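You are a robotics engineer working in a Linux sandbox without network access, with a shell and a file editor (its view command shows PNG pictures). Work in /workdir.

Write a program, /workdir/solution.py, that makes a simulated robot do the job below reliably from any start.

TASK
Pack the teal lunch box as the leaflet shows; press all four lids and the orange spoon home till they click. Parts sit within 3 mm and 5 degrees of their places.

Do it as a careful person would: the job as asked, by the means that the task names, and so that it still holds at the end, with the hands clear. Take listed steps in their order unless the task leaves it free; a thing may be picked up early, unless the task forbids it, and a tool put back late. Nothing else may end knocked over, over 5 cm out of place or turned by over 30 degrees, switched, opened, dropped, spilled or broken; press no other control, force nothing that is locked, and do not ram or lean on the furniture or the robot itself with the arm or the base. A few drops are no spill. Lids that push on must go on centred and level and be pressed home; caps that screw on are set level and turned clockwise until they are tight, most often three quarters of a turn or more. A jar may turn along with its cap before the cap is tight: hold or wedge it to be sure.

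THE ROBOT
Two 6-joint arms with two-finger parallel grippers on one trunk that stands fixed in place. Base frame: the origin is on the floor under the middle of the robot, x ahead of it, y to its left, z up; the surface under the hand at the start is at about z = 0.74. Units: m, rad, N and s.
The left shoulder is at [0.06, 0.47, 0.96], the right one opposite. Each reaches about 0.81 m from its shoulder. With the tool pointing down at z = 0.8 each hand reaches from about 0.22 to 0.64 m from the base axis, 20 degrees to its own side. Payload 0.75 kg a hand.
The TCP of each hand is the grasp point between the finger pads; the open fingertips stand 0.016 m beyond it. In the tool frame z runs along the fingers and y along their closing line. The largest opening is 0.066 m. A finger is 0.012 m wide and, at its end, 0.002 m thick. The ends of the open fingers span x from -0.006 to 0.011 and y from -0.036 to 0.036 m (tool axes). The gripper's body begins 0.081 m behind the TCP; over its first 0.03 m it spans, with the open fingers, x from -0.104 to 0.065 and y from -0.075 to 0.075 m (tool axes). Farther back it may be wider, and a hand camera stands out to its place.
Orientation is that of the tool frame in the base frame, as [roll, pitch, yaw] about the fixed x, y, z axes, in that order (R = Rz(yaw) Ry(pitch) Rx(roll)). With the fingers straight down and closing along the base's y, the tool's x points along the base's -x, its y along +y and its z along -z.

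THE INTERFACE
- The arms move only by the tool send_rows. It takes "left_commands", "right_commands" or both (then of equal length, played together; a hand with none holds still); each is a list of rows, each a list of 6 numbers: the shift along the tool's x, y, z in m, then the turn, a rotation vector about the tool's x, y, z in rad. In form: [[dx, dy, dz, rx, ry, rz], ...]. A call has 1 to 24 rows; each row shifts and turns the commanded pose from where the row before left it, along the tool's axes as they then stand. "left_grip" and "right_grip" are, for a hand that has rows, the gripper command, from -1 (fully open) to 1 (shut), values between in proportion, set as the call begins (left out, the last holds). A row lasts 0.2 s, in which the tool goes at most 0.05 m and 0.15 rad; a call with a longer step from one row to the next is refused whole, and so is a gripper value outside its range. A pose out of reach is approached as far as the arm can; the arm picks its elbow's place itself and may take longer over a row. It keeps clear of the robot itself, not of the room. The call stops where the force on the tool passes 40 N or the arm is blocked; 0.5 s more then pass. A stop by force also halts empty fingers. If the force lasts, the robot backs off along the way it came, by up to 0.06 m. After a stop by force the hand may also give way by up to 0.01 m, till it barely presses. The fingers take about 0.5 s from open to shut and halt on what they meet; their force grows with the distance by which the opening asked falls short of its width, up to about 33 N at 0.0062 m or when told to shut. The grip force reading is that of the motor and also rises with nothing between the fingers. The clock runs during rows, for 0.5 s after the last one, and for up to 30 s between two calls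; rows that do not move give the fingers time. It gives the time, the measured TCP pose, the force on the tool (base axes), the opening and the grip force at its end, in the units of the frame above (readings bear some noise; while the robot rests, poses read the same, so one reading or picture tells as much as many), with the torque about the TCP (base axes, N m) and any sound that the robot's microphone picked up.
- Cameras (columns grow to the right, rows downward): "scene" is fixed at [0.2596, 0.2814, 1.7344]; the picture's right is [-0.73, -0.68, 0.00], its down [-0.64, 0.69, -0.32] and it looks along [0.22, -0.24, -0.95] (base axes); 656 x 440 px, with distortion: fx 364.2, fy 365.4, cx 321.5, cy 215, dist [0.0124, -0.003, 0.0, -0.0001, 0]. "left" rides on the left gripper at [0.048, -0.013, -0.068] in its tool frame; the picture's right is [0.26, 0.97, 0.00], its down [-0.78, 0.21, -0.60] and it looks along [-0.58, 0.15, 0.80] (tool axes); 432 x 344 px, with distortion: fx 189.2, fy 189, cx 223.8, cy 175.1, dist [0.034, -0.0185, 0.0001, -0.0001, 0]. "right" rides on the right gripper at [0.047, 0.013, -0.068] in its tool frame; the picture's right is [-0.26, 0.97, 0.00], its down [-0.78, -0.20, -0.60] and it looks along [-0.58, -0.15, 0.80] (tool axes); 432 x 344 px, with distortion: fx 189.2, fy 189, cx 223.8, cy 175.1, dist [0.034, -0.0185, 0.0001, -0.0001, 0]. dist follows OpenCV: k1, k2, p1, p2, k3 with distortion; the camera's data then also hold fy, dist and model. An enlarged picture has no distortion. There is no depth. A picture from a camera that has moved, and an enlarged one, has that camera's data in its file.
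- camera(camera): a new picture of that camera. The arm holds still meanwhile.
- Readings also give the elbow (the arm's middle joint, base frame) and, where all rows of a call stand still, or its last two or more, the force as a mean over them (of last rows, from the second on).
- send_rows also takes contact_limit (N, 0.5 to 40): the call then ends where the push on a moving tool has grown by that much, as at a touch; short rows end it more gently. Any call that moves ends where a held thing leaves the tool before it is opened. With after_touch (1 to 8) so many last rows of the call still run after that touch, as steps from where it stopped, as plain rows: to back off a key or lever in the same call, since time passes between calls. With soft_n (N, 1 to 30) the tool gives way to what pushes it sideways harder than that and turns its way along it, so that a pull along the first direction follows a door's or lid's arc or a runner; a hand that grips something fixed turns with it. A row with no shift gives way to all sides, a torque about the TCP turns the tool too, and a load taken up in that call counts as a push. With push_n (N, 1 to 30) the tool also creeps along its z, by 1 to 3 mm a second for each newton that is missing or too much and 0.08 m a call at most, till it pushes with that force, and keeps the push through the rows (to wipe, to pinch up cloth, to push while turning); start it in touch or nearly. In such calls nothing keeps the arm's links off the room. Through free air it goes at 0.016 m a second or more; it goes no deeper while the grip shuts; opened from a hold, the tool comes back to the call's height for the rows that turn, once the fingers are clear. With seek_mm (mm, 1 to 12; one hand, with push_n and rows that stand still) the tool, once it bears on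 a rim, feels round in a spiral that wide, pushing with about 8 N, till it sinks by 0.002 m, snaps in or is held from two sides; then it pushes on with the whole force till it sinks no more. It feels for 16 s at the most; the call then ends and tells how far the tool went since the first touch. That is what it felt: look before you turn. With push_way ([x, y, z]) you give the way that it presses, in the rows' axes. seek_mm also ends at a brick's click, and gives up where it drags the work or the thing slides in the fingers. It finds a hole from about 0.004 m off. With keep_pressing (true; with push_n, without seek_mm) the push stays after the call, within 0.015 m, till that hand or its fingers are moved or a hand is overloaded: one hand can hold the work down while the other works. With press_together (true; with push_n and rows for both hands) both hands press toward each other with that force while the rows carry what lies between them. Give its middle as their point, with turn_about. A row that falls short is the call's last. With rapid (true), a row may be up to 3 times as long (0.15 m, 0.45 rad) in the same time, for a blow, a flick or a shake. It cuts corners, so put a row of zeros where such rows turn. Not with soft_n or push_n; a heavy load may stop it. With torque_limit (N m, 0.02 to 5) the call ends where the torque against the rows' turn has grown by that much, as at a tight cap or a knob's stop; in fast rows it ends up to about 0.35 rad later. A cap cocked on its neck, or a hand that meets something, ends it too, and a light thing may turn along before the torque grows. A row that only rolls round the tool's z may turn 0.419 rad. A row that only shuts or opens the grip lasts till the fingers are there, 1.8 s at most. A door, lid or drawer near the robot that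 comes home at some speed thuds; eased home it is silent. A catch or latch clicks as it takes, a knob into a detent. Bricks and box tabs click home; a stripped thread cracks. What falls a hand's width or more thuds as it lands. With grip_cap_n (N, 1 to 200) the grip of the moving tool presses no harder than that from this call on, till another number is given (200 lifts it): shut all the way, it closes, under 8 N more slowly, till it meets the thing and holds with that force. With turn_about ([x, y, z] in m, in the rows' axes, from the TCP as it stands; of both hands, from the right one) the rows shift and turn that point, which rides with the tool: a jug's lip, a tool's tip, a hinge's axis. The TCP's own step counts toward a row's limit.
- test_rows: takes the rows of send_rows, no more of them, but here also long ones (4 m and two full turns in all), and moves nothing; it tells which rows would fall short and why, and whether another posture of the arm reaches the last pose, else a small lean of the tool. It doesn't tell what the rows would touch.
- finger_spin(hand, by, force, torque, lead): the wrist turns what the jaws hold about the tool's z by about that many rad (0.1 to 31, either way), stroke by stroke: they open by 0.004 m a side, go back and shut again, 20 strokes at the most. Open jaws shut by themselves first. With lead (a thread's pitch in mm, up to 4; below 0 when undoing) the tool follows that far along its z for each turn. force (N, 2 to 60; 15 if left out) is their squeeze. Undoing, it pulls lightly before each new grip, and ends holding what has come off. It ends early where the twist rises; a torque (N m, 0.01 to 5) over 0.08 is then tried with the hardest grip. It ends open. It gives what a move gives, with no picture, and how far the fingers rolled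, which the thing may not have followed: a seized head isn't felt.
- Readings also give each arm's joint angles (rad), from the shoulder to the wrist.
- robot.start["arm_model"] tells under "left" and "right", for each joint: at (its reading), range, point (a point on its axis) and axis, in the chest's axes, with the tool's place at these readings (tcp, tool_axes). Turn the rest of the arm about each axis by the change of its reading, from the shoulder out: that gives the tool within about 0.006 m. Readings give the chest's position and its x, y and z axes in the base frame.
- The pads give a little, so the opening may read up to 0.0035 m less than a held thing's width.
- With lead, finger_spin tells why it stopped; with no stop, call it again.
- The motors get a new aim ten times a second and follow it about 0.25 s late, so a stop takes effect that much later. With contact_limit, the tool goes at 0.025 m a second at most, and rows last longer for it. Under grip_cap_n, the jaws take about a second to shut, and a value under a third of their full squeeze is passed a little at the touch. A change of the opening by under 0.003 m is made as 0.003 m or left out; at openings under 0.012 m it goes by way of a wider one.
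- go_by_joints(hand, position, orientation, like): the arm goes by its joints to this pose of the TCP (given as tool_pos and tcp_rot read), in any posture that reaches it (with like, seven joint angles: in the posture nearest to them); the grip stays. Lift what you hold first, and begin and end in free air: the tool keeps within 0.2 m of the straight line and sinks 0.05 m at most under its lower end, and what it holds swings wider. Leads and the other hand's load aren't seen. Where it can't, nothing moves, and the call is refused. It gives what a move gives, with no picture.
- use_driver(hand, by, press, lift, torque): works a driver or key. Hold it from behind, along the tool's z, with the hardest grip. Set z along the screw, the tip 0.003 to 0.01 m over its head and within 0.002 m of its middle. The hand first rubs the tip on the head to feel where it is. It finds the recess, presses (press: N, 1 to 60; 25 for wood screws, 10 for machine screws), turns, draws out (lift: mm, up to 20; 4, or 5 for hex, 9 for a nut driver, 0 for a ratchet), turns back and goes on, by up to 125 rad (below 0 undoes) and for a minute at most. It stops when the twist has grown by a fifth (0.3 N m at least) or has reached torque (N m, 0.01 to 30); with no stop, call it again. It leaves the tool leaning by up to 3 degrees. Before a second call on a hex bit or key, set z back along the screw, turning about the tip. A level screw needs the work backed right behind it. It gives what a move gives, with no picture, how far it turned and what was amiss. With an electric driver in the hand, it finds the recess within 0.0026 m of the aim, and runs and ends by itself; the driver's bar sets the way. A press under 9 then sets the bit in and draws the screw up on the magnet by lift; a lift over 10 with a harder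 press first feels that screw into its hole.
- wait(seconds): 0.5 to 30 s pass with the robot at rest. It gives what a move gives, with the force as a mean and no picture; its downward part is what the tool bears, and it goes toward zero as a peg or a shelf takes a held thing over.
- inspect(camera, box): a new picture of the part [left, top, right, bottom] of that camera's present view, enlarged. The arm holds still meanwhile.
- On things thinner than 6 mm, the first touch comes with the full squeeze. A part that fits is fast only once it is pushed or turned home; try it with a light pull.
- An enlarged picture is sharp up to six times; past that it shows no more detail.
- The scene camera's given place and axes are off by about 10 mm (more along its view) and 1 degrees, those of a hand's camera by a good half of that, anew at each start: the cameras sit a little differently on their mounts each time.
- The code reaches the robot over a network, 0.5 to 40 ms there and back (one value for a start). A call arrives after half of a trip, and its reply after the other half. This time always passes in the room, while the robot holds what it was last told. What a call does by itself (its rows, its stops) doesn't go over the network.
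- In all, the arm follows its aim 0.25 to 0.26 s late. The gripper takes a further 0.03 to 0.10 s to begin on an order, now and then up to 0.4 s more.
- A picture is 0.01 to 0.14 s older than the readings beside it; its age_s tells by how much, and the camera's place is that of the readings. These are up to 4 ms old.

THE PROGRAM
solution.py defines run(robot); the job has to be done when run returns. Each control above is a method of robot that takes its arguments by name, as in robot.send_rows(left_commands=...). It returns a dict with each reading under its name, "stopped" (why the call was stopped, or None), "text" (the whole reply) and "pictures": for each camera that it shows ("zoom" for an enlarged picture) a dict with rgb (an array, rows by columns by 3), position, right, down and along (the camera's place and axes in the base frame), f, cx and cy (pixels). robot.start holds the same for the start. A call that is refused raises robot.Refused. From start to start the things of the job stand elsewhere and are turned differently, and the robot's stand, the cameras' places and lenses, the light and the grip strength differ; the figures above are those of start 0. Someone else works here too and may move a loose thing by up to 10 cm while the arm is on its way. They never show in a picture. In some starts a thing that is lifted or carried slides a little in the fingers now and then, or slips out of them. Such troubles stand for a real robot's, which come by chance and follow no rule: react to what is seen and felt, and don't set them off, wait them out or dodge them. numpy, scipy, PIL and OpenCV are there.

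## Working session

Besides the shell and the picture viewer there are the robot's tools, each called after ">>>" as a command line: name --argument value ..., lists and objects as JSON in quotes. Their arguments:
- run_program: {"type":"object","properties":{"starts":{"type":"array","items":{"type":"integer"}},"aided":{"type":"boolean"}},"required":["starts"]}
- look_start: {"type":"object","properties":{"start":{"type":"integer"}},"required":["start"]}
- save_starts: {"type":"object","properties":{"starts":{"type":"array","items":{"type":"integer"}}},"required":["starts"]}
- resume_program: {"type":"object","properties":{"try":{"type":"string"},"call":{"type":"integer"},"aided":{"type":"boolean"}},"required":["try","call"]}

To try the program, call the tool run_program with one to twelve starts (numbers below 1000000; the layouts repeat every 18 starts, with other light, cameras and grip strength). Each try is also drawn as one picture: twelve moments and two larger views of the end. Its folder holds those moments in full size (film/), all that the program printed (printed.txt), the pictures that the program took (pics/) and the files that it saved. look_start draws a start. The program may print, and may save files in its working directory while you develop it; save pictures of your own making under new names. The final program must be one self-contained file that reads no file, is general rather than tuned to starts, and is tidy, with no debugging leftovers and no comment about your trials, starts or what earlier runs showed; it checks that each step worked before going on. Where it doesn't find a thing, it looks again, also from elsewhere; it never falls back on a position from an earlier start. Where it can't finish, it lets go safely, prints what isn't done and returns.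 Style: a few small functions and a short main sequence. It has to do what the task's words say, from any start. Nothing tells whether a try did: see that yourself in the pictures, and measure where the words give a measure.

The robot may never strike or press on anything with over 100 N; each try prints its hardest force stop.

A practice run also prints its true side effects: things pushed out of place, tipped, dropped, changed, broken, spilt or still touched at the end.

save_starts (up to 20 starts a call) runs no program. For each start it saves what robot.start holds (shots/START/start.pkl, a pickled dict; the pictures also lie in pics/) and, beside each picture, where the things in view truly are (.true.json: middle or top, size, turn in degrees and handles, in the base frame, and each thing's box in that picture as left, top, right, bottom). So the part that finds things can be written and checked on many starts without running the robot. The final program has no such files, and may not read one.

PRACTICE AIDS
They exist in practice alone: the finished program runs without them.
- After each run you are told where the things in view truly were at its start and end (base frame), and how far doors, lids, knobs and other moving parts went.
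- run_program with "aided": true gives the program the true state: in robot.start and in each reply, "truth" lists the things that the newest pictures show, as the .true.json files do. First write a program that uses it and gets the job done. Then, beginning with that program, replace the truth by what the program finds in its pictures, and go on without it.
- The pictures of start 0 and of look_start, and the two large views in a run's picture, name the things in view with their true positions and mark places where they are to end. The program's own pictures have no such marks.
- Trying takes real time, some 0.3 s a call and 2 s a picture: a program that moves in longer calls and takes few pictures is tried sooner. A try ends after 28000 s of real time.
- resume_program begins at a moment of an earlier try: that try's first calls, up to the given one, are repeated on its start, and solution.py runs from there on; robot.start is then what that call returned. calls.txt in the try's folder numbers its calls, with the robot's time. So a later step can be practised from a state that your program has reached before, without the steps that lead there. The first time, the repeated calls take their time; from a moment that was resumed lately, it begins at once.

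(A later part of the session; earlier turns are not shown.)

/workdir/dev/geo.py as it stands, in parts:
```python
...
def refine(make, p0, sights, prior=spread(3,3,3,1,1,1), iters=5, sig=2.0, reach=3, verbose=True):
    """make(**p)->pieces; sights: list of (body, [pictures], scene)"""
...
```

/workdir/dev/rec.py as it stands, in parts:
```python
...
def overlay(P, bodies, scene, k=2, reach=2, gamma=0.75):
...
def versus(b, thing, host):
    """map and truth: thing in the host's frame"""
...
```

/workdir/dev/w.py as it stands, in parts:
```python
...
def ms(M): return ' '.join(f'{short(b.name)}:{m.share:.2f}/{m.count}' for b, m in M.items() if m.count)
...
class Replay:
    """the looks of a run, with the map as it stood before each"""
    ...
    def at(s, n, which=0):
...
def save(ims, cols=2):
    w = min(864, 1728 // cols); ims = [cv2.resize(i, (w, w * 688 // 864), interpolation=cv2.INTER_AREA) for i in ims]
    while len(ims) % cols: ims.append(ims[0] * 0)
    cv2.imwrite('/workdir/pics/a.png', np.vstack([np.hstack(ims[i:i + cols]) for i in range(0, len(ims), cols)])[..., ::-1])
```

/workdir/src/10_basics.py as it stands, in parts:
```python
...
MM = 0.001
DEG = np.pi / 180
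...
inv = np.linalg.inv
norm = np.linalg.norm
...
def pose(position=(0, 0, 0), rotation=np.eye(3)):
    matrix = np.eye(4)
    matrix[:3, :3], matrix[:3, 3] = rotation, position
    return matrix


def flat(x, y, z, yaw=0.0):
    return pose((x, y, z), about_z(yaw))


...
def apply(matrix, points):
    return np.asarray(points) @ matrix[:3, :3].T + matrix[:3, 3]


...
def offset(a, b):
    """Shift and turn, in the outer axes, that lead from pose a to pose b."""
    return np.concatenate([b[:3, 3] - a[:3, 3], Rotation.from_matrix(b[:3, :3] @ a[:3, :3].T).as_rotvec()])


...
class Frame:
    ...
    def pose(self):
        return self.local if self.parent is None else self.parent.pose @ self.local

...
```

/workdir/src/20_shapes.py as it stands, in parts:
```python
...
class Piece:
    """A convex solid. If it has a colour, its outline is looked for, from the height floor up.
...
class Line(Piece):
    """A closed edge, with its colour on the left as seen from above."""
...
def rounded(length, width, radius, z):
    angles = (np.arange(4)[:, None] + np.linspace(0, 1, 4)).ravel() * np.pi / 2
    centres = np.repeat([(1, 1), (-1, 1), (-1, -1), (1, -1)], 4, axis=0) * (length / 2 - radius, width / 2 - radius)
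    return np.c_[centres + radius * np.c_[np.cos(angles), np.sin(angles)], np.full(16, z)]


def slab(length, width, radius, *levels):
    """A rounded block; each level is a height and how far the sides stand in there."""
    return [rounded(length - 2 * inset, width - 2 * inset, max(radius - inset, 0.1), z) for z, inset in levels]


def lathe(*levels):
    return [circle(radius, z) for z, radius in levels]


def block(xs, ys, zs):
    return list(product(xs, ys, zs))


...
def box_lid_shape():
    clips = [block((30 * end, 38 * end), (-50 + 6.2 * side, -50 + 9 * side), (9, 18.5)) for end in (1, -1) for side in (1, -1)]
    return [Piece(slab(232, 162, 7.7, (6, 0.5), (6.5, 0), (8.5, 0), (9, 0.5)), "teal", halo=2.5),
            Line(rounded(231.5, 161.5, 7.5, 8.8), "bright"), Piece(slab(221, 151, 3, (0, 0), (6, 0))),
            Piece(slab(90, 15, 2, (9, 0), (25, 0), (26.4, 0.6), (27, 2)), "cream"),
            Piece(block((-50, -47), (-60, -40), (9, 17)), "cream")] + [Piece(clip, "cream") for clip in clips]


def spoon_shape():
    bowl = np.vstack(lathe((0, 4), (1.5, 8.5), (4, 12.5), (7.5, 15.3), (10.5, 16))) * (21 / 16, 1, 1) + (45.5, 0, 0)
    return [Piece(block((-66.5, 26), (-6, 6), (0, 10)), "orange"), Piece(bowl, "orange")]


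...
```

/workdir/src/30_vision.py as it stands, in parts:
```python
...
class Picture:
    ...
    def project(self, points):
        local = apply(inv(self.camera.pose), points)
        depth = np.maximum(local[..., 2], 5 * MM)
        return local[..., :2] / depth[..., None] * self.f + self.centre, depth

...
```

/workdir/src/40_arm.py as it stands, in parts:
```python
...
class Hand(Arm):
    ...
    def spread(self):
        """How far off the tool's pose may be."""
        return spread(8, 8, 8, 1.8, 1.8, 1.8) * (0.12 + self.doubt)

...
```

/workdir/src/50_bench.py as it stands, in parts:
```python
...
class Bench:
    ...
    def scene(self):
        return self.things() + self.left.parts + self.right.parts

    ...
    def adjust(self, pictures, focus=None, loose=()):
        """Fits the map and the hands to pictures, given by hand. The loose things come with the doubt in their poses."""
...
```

View /workdir/pics/a.png

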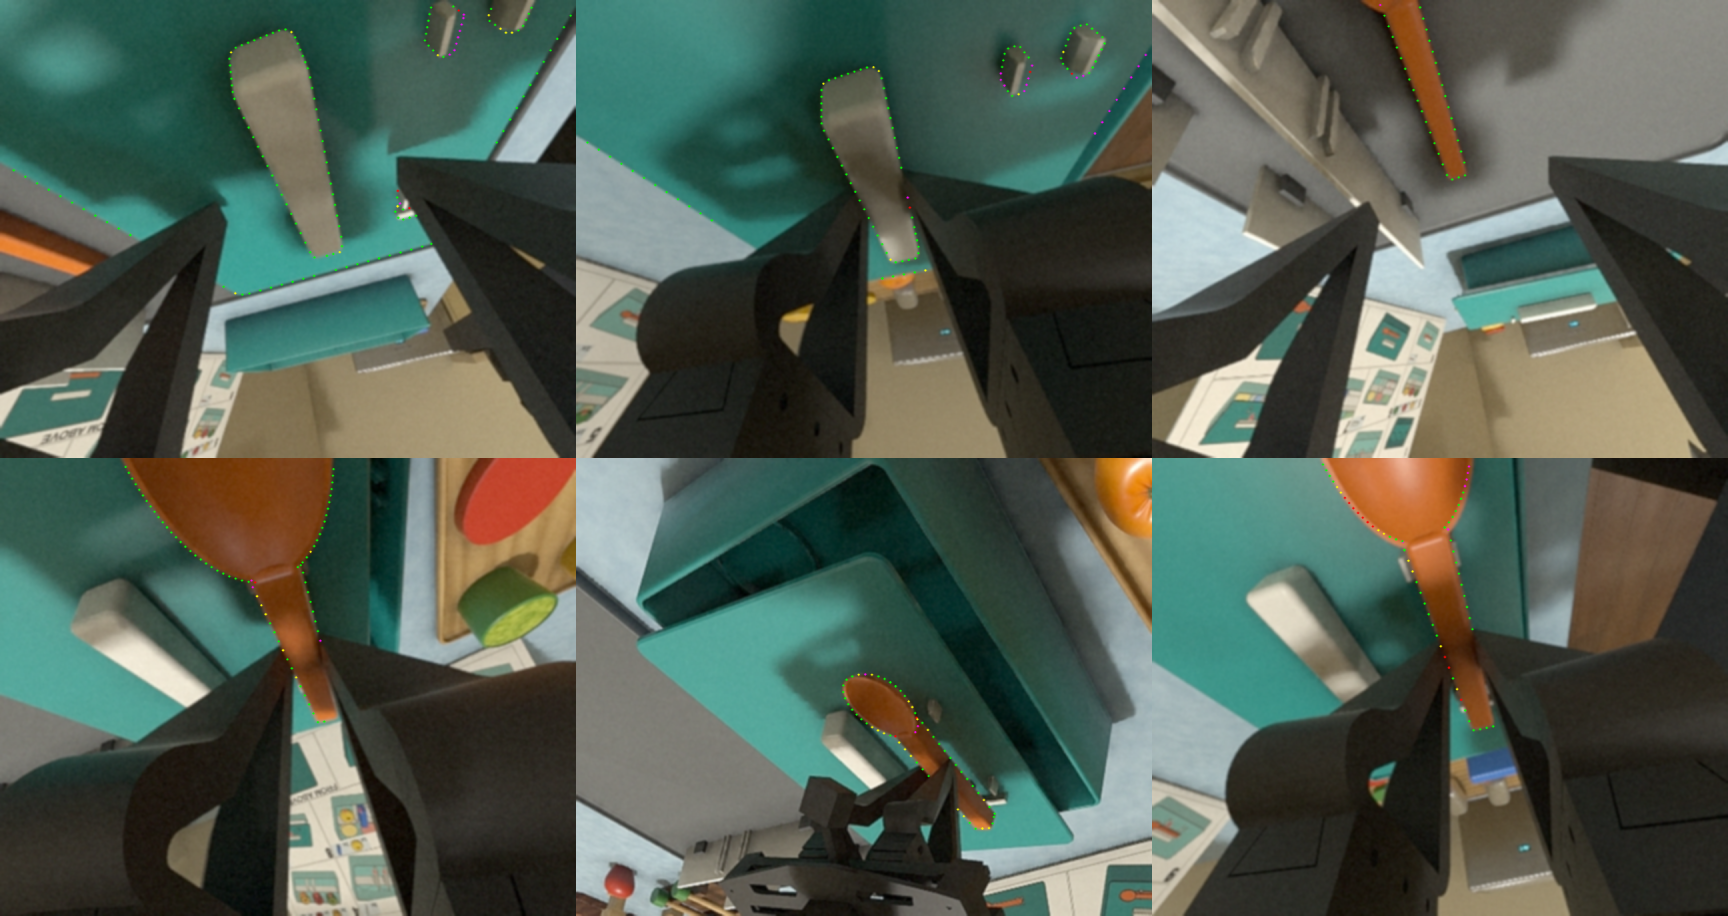

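```bash
cd /workdir; python3 - <<'EOF'
def sub(f, a, b, n=1):
    s=open(f).read(); assert s.count(a)>=1, (f,a); open(f,'w').write(s.replace(a,b) if n==0 else s.replace(a,b,n))
f='src/20_shapes.py'
sub(f,'(-50 + 6.2 * side, -50 + 9 * side), (9, 18.5))','(-50 + 6.3 * side, -50 + 9.3 * side), (9, 17.6))')
sub(f,'Line(rounded(231.5, 161.5, 7.5, 8.8), "bright")','Line(rounded(231.4, 161.4, 7.4, 8.5), "bright")')
sub(f,'slab(90, 15, 2, (9, 0), (25, 0), (26.4, 0.6), (27, 2))','slab(89.7, 16.1, 2.5, (9, 0), (25, 0), (26.4, 0.6), (27, 2))')
sub(f,'block((-50, -47), (-60, -40), (9, 17))','block((-50.4, -47), (-59, -41), (9, 16.3))')
sub(f,'lathe((0, 4), (1.5, 8.5), (4, 12.5), (7.5, 15.3), (10.5, 16))) * (21 / 16, 1, 1) + (45.5, 0, 0)','lathe((0, 4), (1.5, 8.2), (4, 11.7), (7.5, 14.9), (9.3, 16))) * (1.36, 1, 1) + (45.3, 0, 0)')
sub(f,'Piece(block((-66.5, 26), (-6, 6), (0, 10)), "orange")','Piece(block((-66.6, 25), (-5.9, 5.9), (0.2, 9.8)), "orange")')
EOF
./p <<'EOF'
from w import *
import w
R = Replay('013_start5'); ims=[]
for n in (50,113,147,223):
    b,jobs,P,focus,loose = R.at(n)
    M=b.adjust(P,focus,loose); print(n, ms(M), w.versus(b,jobs[9].thing,b.box), w.versus(b,jobs[10].thing,b.box))
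    for j in jobs[9:11]: j.thing.pieces=[Piece(j.thing.pieces[0].points/MM,'any')]
    for h,p in P.items():
        im=overlay(p,[j.thing for j in jobs[9:11]],b.scene(),k=3)
        px=p.project(apply(jobs[9].thing.pose,jobs[9].thing.points))[0]*3; c=px.mean(0).clip((290,230),(1296-290,1032-230)).astype(int)
        ims.append(im[c[1]-229:c[1]+229,c[0]-288:c[0]+288])
print([x for x in w.TAP.truth if 'burr' in x['name']])
save(ims[:1]+ims[1:6],3)
EOF
```

```text
50 tealunbox:0.93/80 londiv:0.52/17 shodiv:0.07/10 shodiv:0.42/15 redpotlid:0.65/13 foibur:0.79/59 foibur:0.40/11 bluicepac:0.62/33 man:0.63/26 lunboxlid:0.62/17 oraspo:0.25/4 boa:0.65/44 tra:0.50/14 true [-280.  -51.   -7.] yaw 20 tilt [2, 2] map-true [ 2.88 -5.86  0.1 ] true [-285.   44.   -7.] yaw 0 tilt [2, 2] map-true [ 4.06 -0.61  0.1 ]
113 tealunbox:0.78/219 londiv:0.39/19 shodiv:0.15/9 greguapot:0.76/13 yelquepot:0.64/7 redpotlid:0.76/13 yelpotlid:0.57/10 foibur:0.84/81 foibur:0.27/18 bluicepac:0.53/15 man:0.55/7 lunboxlid:0.90/46 oraspo:0.68/15 boa:0.79/20 tra:0.71/10 fin:0.00/5 true [-56.   -57.03  -7.  ] yaw -1 tilt [2, 1] map-true [3.21 1.03 1.76] true [-283.1    53.95   -7.  ] yaw -1 tilt [2, 1] map-true [1.02 1.84 0.1 ]
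147 tealunbox:0.75/240 londiv:0.50/32 shodiv:0.40/6 shodiv:0.31/9 greguapot:0.69/9 redpotlid:0.67/8 foibur:0.76/70 foibur:0.75/103 bluicepac:0.73/11 lunboxlid:0.85/68 oraspo:0.67/20 boa:0.80/16 tra:0.75/16 fin:0.20/1 true [-56.   -57.03  -7.  ] yaw -0 tilt [2, 2] map-true [3.62 2.1  2.4 ] true [-57.24 -13.    -7.  ] yaw -0 tilt [2, 2] map-true [1.77 1.24 2.07]
223 tealunbox:0.70/157 foibur:0.56/14 foibur:0.50/10 bluicepac:0.81/63 man:0.73/98 lunboxlid:0.87/90 boa:0.69/12 tra:0.76/13 fin:0.60/6 true [-56.   -57.03  -7.  ] yaw -0 tilt [2, 2] map-true [3.8 2.7 2.4] true [-57.24 -13.    -7.  ] yaw -0 tilt [2, 2] map-true [0.88 1.54 2.63]
[{'name': 'foil burrito', 'centre': [0.386, 0.078, 0.762], 'size': [0.104, 0.036, 0.036], 'yaw': -89.0, 'tilt': 2, 'foot_top_z': [0.743, 0.781]}, {'name': 'foil burrito', 'centre': [0.342, 0.076, 0.762], 'size': [0.104, 0.036, 0.036], 'yaw': -89.0, 'tilt': 2, 'foot_top_z': [0.743, 0.781]}]
```

View /workdir/pics/a.png

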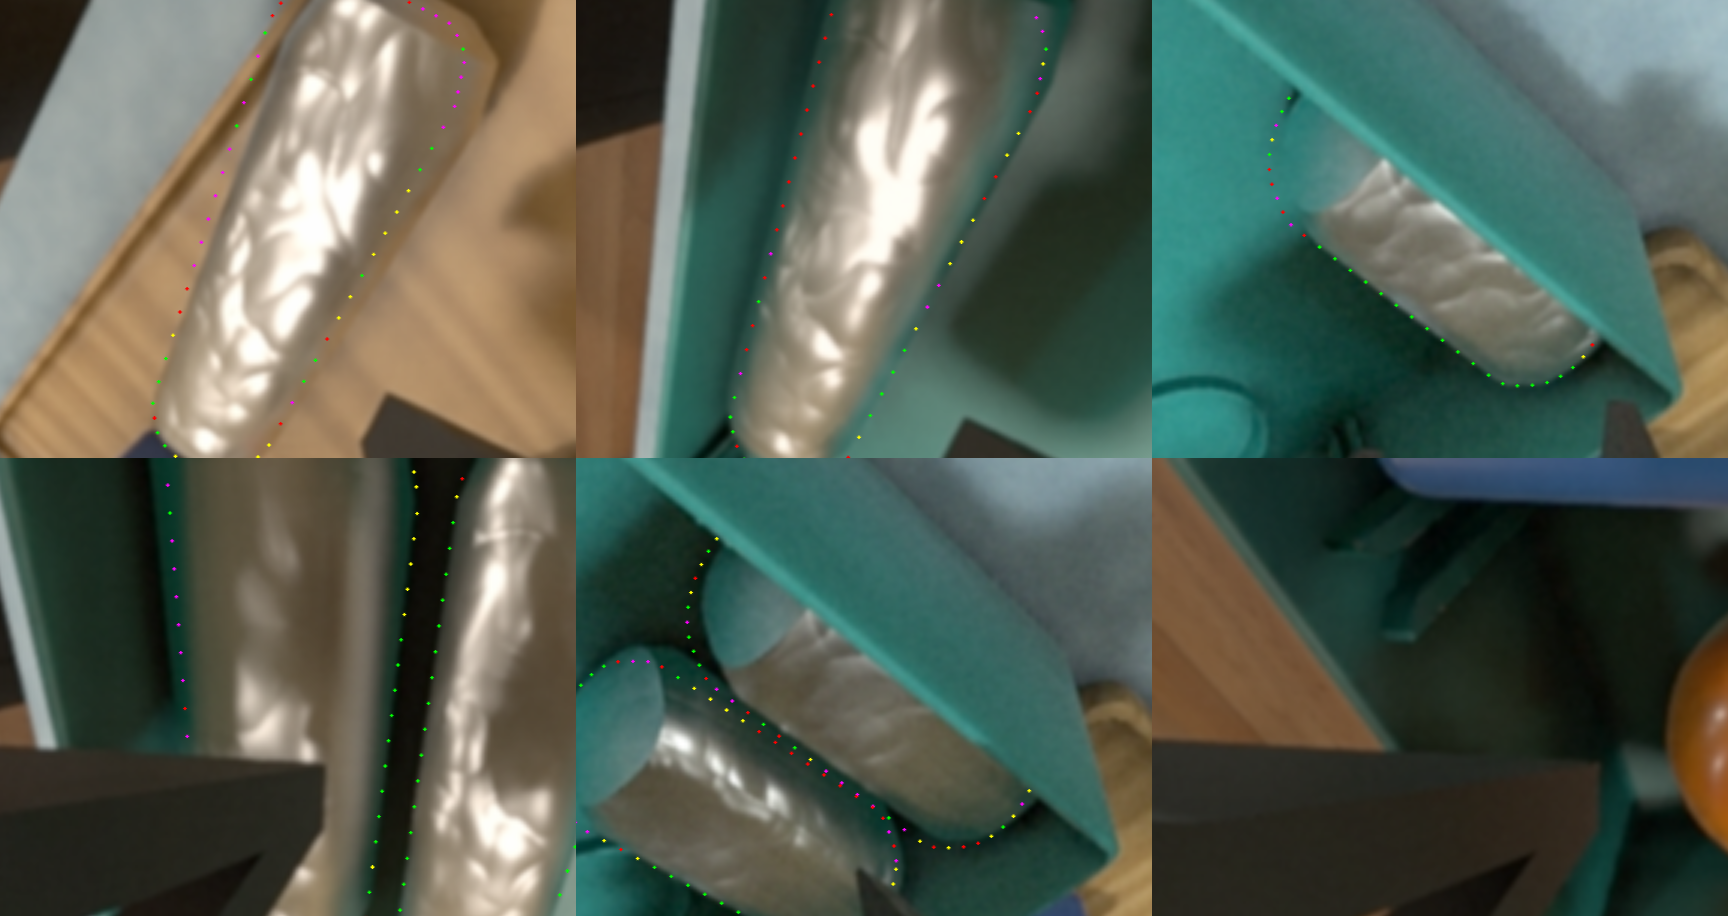

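```bash
cd /workdir; ./p <<'EOF'
from geo import *
import w, inspect, copy
R = Replay('013_start5'); S=[]; LOOKS=[]
def truth_pose(b,t,host):
    def true(t):
        x=min([x for x in w.TAP.truth if x['name']==t.name],key=lambda x: norm(t.pose[:2,3]-x['centre'][:2])); return flat(*x['centre'],x['yaw']*DEG)
    return host.pose@at(z=29)@inv(true(host))@true(t)
for n in (63,68,72,86,107,113,128,132,135,141,147):
    b,jobs,P,focus,loose = R.at(n); b.adjust(P,focus,loose)
    for j in jobs[9:11]:
        t=j.thing
        if t.parent is b.box or t.parent is j.hand.tool:
            tp=truth_pose(b,t,b.box); c=apply(t.pose,[0,0,.018]); 
            t.local=inv(t.parent.pose)@pose(tp[:3,3]-c)@t.pose
            S.append((t,list(P.values()),b.scene())); LOOKS.append(t.local.copy())
def roll(height, *levels):
    half = np.vstack(lathe(*levels))[:, [2, 0, 1]] + (0, 0, height)
    return [half, half * (-1, 1, 1)]
def make(r=18,x1=41,x2=46,r2=16.7,x3=50,r3=14,x4=52,r4=6):
    return [Piece(roll(18,(x1,r),(x2,r2),(x3,r3),(x4,r4)),'any')]
p0={k:v.default for k,v in inspect.signature(make).parameters.items()}
import geo
_fit=geo.fit
def fit2(*a): 
    m=_fit(*a)
    for v in m.values(): v.count=1; v.hits=v.merit
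    return m
geo.fit=fit2
p=refine(make,p0,S,iters=6,prior=spread(1,1,1,1,1,1),sig=1.5,reach=4)
print(np.array([offset(l,s[0].local)/U for l,s in zip(LOOKS,S)]))
ims=[]
for s in (S[2],S[5],S[-1]):
    for p in s[1]:
        im=overlay(p,[s[0]],s[2],k=3)
        px=p.project(apply(s[0].pose,s[0].points))[0]*3; c=px.mean(0).clip((330,270),(1296-330,1032-270)).astype(int)
        ims.append(im[c[1]-262:c[1]+262,c[0]-329:c[0]+329])
save(ims,3)
EOF
```

```text
0 40.719 {'r': 18.02, 'x1': 40.98, 'x2': 46.29, 'r2': 16.57, 'x3': 50.13, 'r3': 14.03, 'x4': 52.0, 'r4': 6.0}
1 46.938 {'r': 18.02, 'x1': 41.03, 'x2': 46.43, 'r2': 16.49, 'x3': 50.1, 'r3': 14.12, 'x4': 52.24, 'r4': 6.06}
2 51.594 {'r': 18.01, 'x1': 40.98, 'x2': 46.64, 'r2': 16.35, 'x3': 50.08, 'r3': 14.14, 'x4': 52.53, 'r4': 6.14}
3 53.719 {'r': 18.02, 'x1': 40.82, 'x2': 46.72, 'r2': 16.24, 'x3': 50.19, 'r3': 14.09, 'x4': 52.91, 'r4': 6.28}
4 54.656 {'r': 18.05, 'x1': 40.73, 'x2': 46.84, 'r2': 16.13, 'x3': 50.2, 'r3': 14.15, 'x4': 53.14, 'r4': 6.41}
5 56.438 {'r': 18.06, 'x1': 40.67, 'x2': 47.05, 'r2': 16.01, 'x3': 50.21, 'r3': 14.21, 'x4': 53.28, 'r4': 6.49}
sd {'r': 0.03, 'x1': 0.16, 'x2': 0.35, 'r2': 0.15, 'x3': 0.16, 'r3': 0.16, 'x4': 0.56, 'r4': 1.4}
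[[ 0.35 -0.24 -0.1  -0.03  0.41  0.02]
 [-1.35 -0.7   0.33  0.39 -0.96  1.9 ]
 [-1.13 -0.18  0.9   0.22  0.33  1.26]
 [-1.97 -1.48  0.03  0.18 -1.07  2.  ]
 [-1.39 -0.    0.18  0.29 -1.52  1.03]
 [ 1.16 -0.63  1.07  0.21  1.44 -1.48]
 [ 0.83 -0.6   0.75  0.26  1.69  0.48]
 [-0.64  0.16 -1.66  0.08  0.58 -0.72]
 [-0.14  0.26 -2.6  -0.02 -1.12  0.44]
 [-0.94 -0.28 -1.41 -0.19 -0.32 -0.92]
 [-0.19  0.35  0.36 -0.06  1.87 -0.49]
 [-1.38  0.02 -2.08 -0.08 -0.7  -0.85]
 [-0.42  0.74 -0.17 -0.18  1.36 -0.66]
 [-1.06  0.46 -1.64  0.13  0.55 -0.67]
 [ 0.65  0.64  1.02 -0.16  0.31  0.87]
 [ 0.88 -0.23 -0.51  0.09 -1.12 -0.26]]
```

View /workdir/pics/a.png

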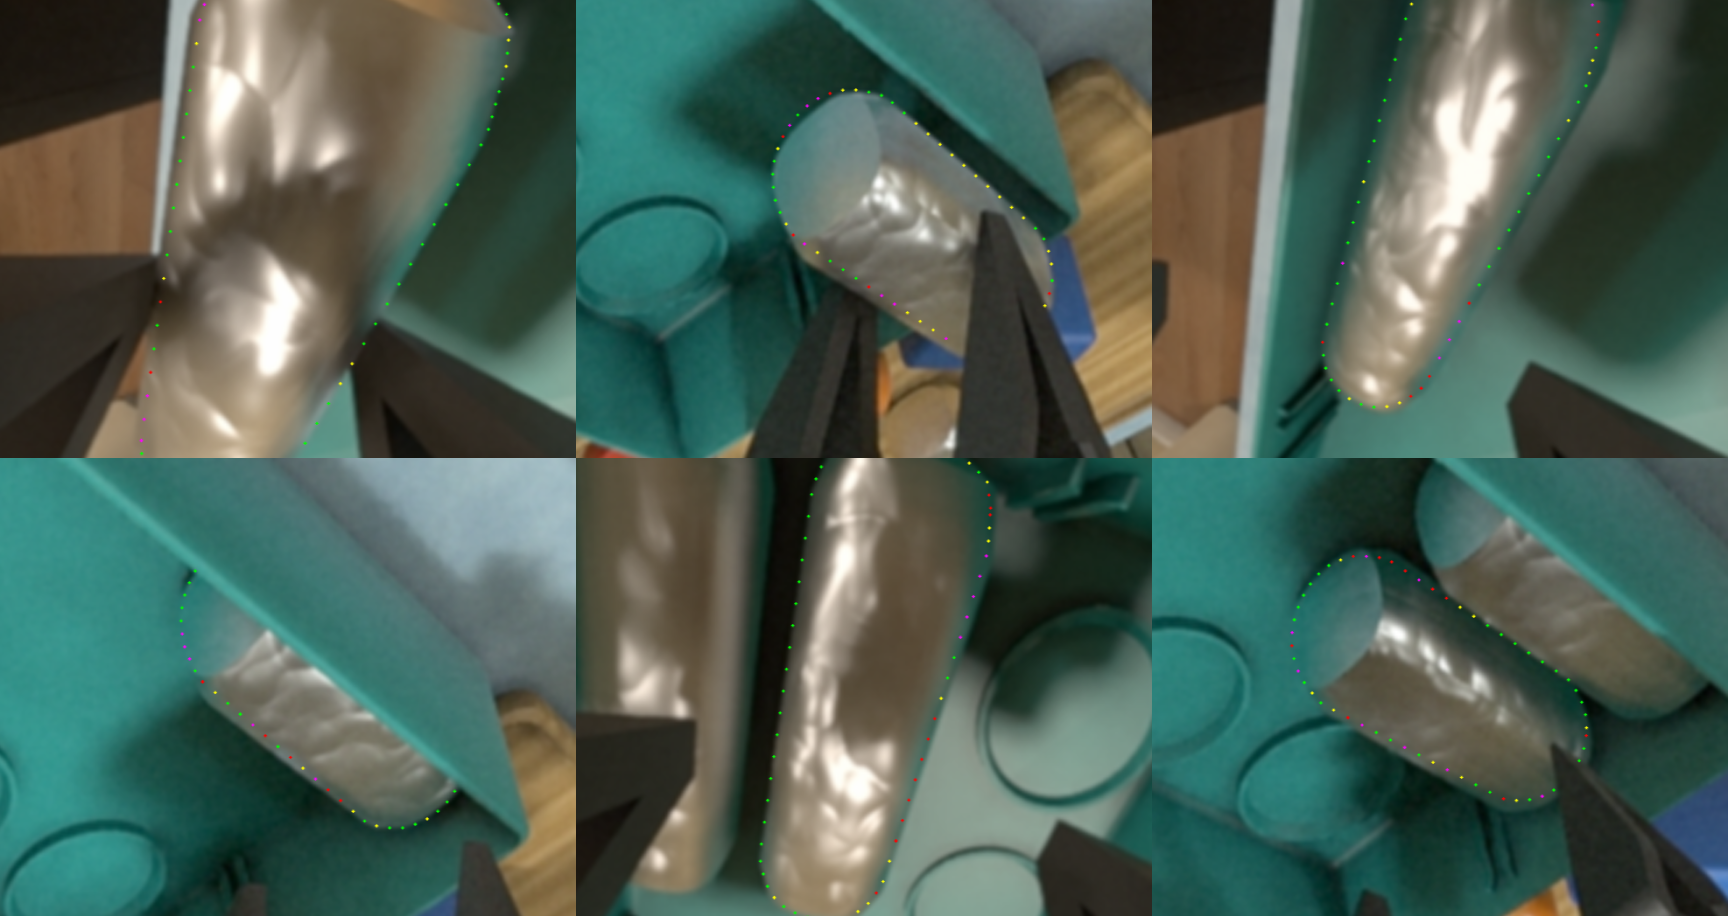

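```bash
cd /workdir; cat > /tmp/b.py <<'EOF'
from geo import *
import w, inspect, copy
R = Replay('013_start5'); S=[]; LOOKS=[]
def truth_pose(b,t,host):
    def true(t):
        x=min([x for x in w.TAP.truth if x['name']==t.name],key=lambda x: norm(t.pose[:2,3]-x['centre'][:2])); return flat(*x['centre'],x['yaw']*DEG)
    return host.pose@at(z=29)@inv(true(host))@true(t)
for n in (63,68,72,86,107,113,128,132,135,141,147):
    b,jobs,P,focus,loose = R.at(n); b.adjust(P,focus,loose)
    for j in jobs[9:11]:
        t=j.thing
        if t.parent is b.box or t.parent is j.hand.tool:
            tp=truth_pose(b,t,b.box); c=apply(t.pose,[0,0,.018]); 
            t.local=inv(t.parent.pose)@pose(tp[:3,3]-c)@t.pose
            S.append((t,list(P.values()),b.scene())); LOOKS.append(t.local.copy())
def roll(height, *levels):
    half = np.vstack(lathe(*levels))[:, [2, 0, 1]] + (0, 0, height)
    return [half, half * (-1, 1, 1)]
def make(r0=19,x0=10,r=18,x1=35,x2=44,r2=17,x3=49.5,r3=15,x4=53):
    return [Piece(roll(18,(x0,r0),(x1,r),(x2,r2),(x3,r3),(x4,4)),'any')]
p0={k:v.default for k,v in inspect.signature(make).parameters.items()}
import geo
_fit=geo.fit
def fit2(*a): 
    m=_fit(*a)
    for v in m.values(): v.count=1; v.hits=v.merit
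    return m
geo.fit=fit2
p=refine(make,p0,S,iters=9,prior=spread(1,1,1,1,1,1),sig=1.5,reach=4)
print(np.array([offset(l,s[0].local)/U for l,s in zip(LOOKS,S)]).std(0))
EOF
./p < /tmp/b.py
```

```text
0 52.844 {'r0': 18.93, 'x0': 10.48, 'r': 18.07, 'x1': 36.19, 'x2': 43.46, 'r2': 17.17, 'x3': 49.53, 'r3': 14.95, 'x4': 53.0}
1 60.688 {'r0': 18.85, 'x0': 10.78, 'r': 18.15, 'x1': 37.25, 'x2': 42.78, 'r2': 17.38, 'x3': 49.59, 'r3': 14.91, 'x4': 53.0}
2 63.844 {'r0': 18.81, 'x0': 10.63, 'r': 18.23, 'x1': 38.0, 'x2': 42.3, 'r2': 17.56, 'x3': 49.61, 'r3': 14.92, 'x4': 53.34}
3 66.500 {'r0': 18.78, 'x0': 10.36, 'r': 18.29, 'x1': 38.47, 'x2': 42.07, 'r2': 17.65, 'x3': 49.62, 'r3': 14.94, 'x4': 52.9}
4 66.344 {'r0': 18.75, 'x0': 10.32, 'r': 18.35, 'x1': 38.55, 'x2': 41.92, 'r2': 17.74, 'x3': 49.65, 'r3': 14.95, 'x4': 53.03}
5 68.000 {'r0': 18.73, 'x0': 10.19, 'r': 18.4, 'x1': 38.61, 'x2': 41.83, 'r2': 17.8, 'x3': 49.66, 'r3': 14.97, 'x4': 53.39}
6 69.562 {'r0': 18.72, 'x0': 10.16, 'r': 18.44, 'x1': 38.77, 'x2': 41.7, 'r2': 17.9, 'x3': 49.67, 'r3': 15.01, 'x4': 53.65}
7 72.625 {'r0': 18.7, 'x0': 10.07, 'r': 18.46, 'x1': 38.95, 'x2': 41.59, 'r2': 17.97, 'x3': 49.69, 'r3': 15.04, 'x4': 53.85}
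8 73.344 {'r0': 18.69, 'x0': 9.97, 'r': 18.48, 'x1': 38.9, 'x2': 41.75, 'r2': 17.95, 'x3': 49.69, 'r3': 15.08, 'x4': 53.98}
sd {'r0': 0.03, 'x0': 1.46, 'r': 0.03, 'x1': 0.42, 'x2': 0.45, 'r2': 0.14, 'x3': 0.11, 'r3': 0.08, 'x4': 0.27}
[1.19 0.49 1.   0.27 0.92 1.04]
```

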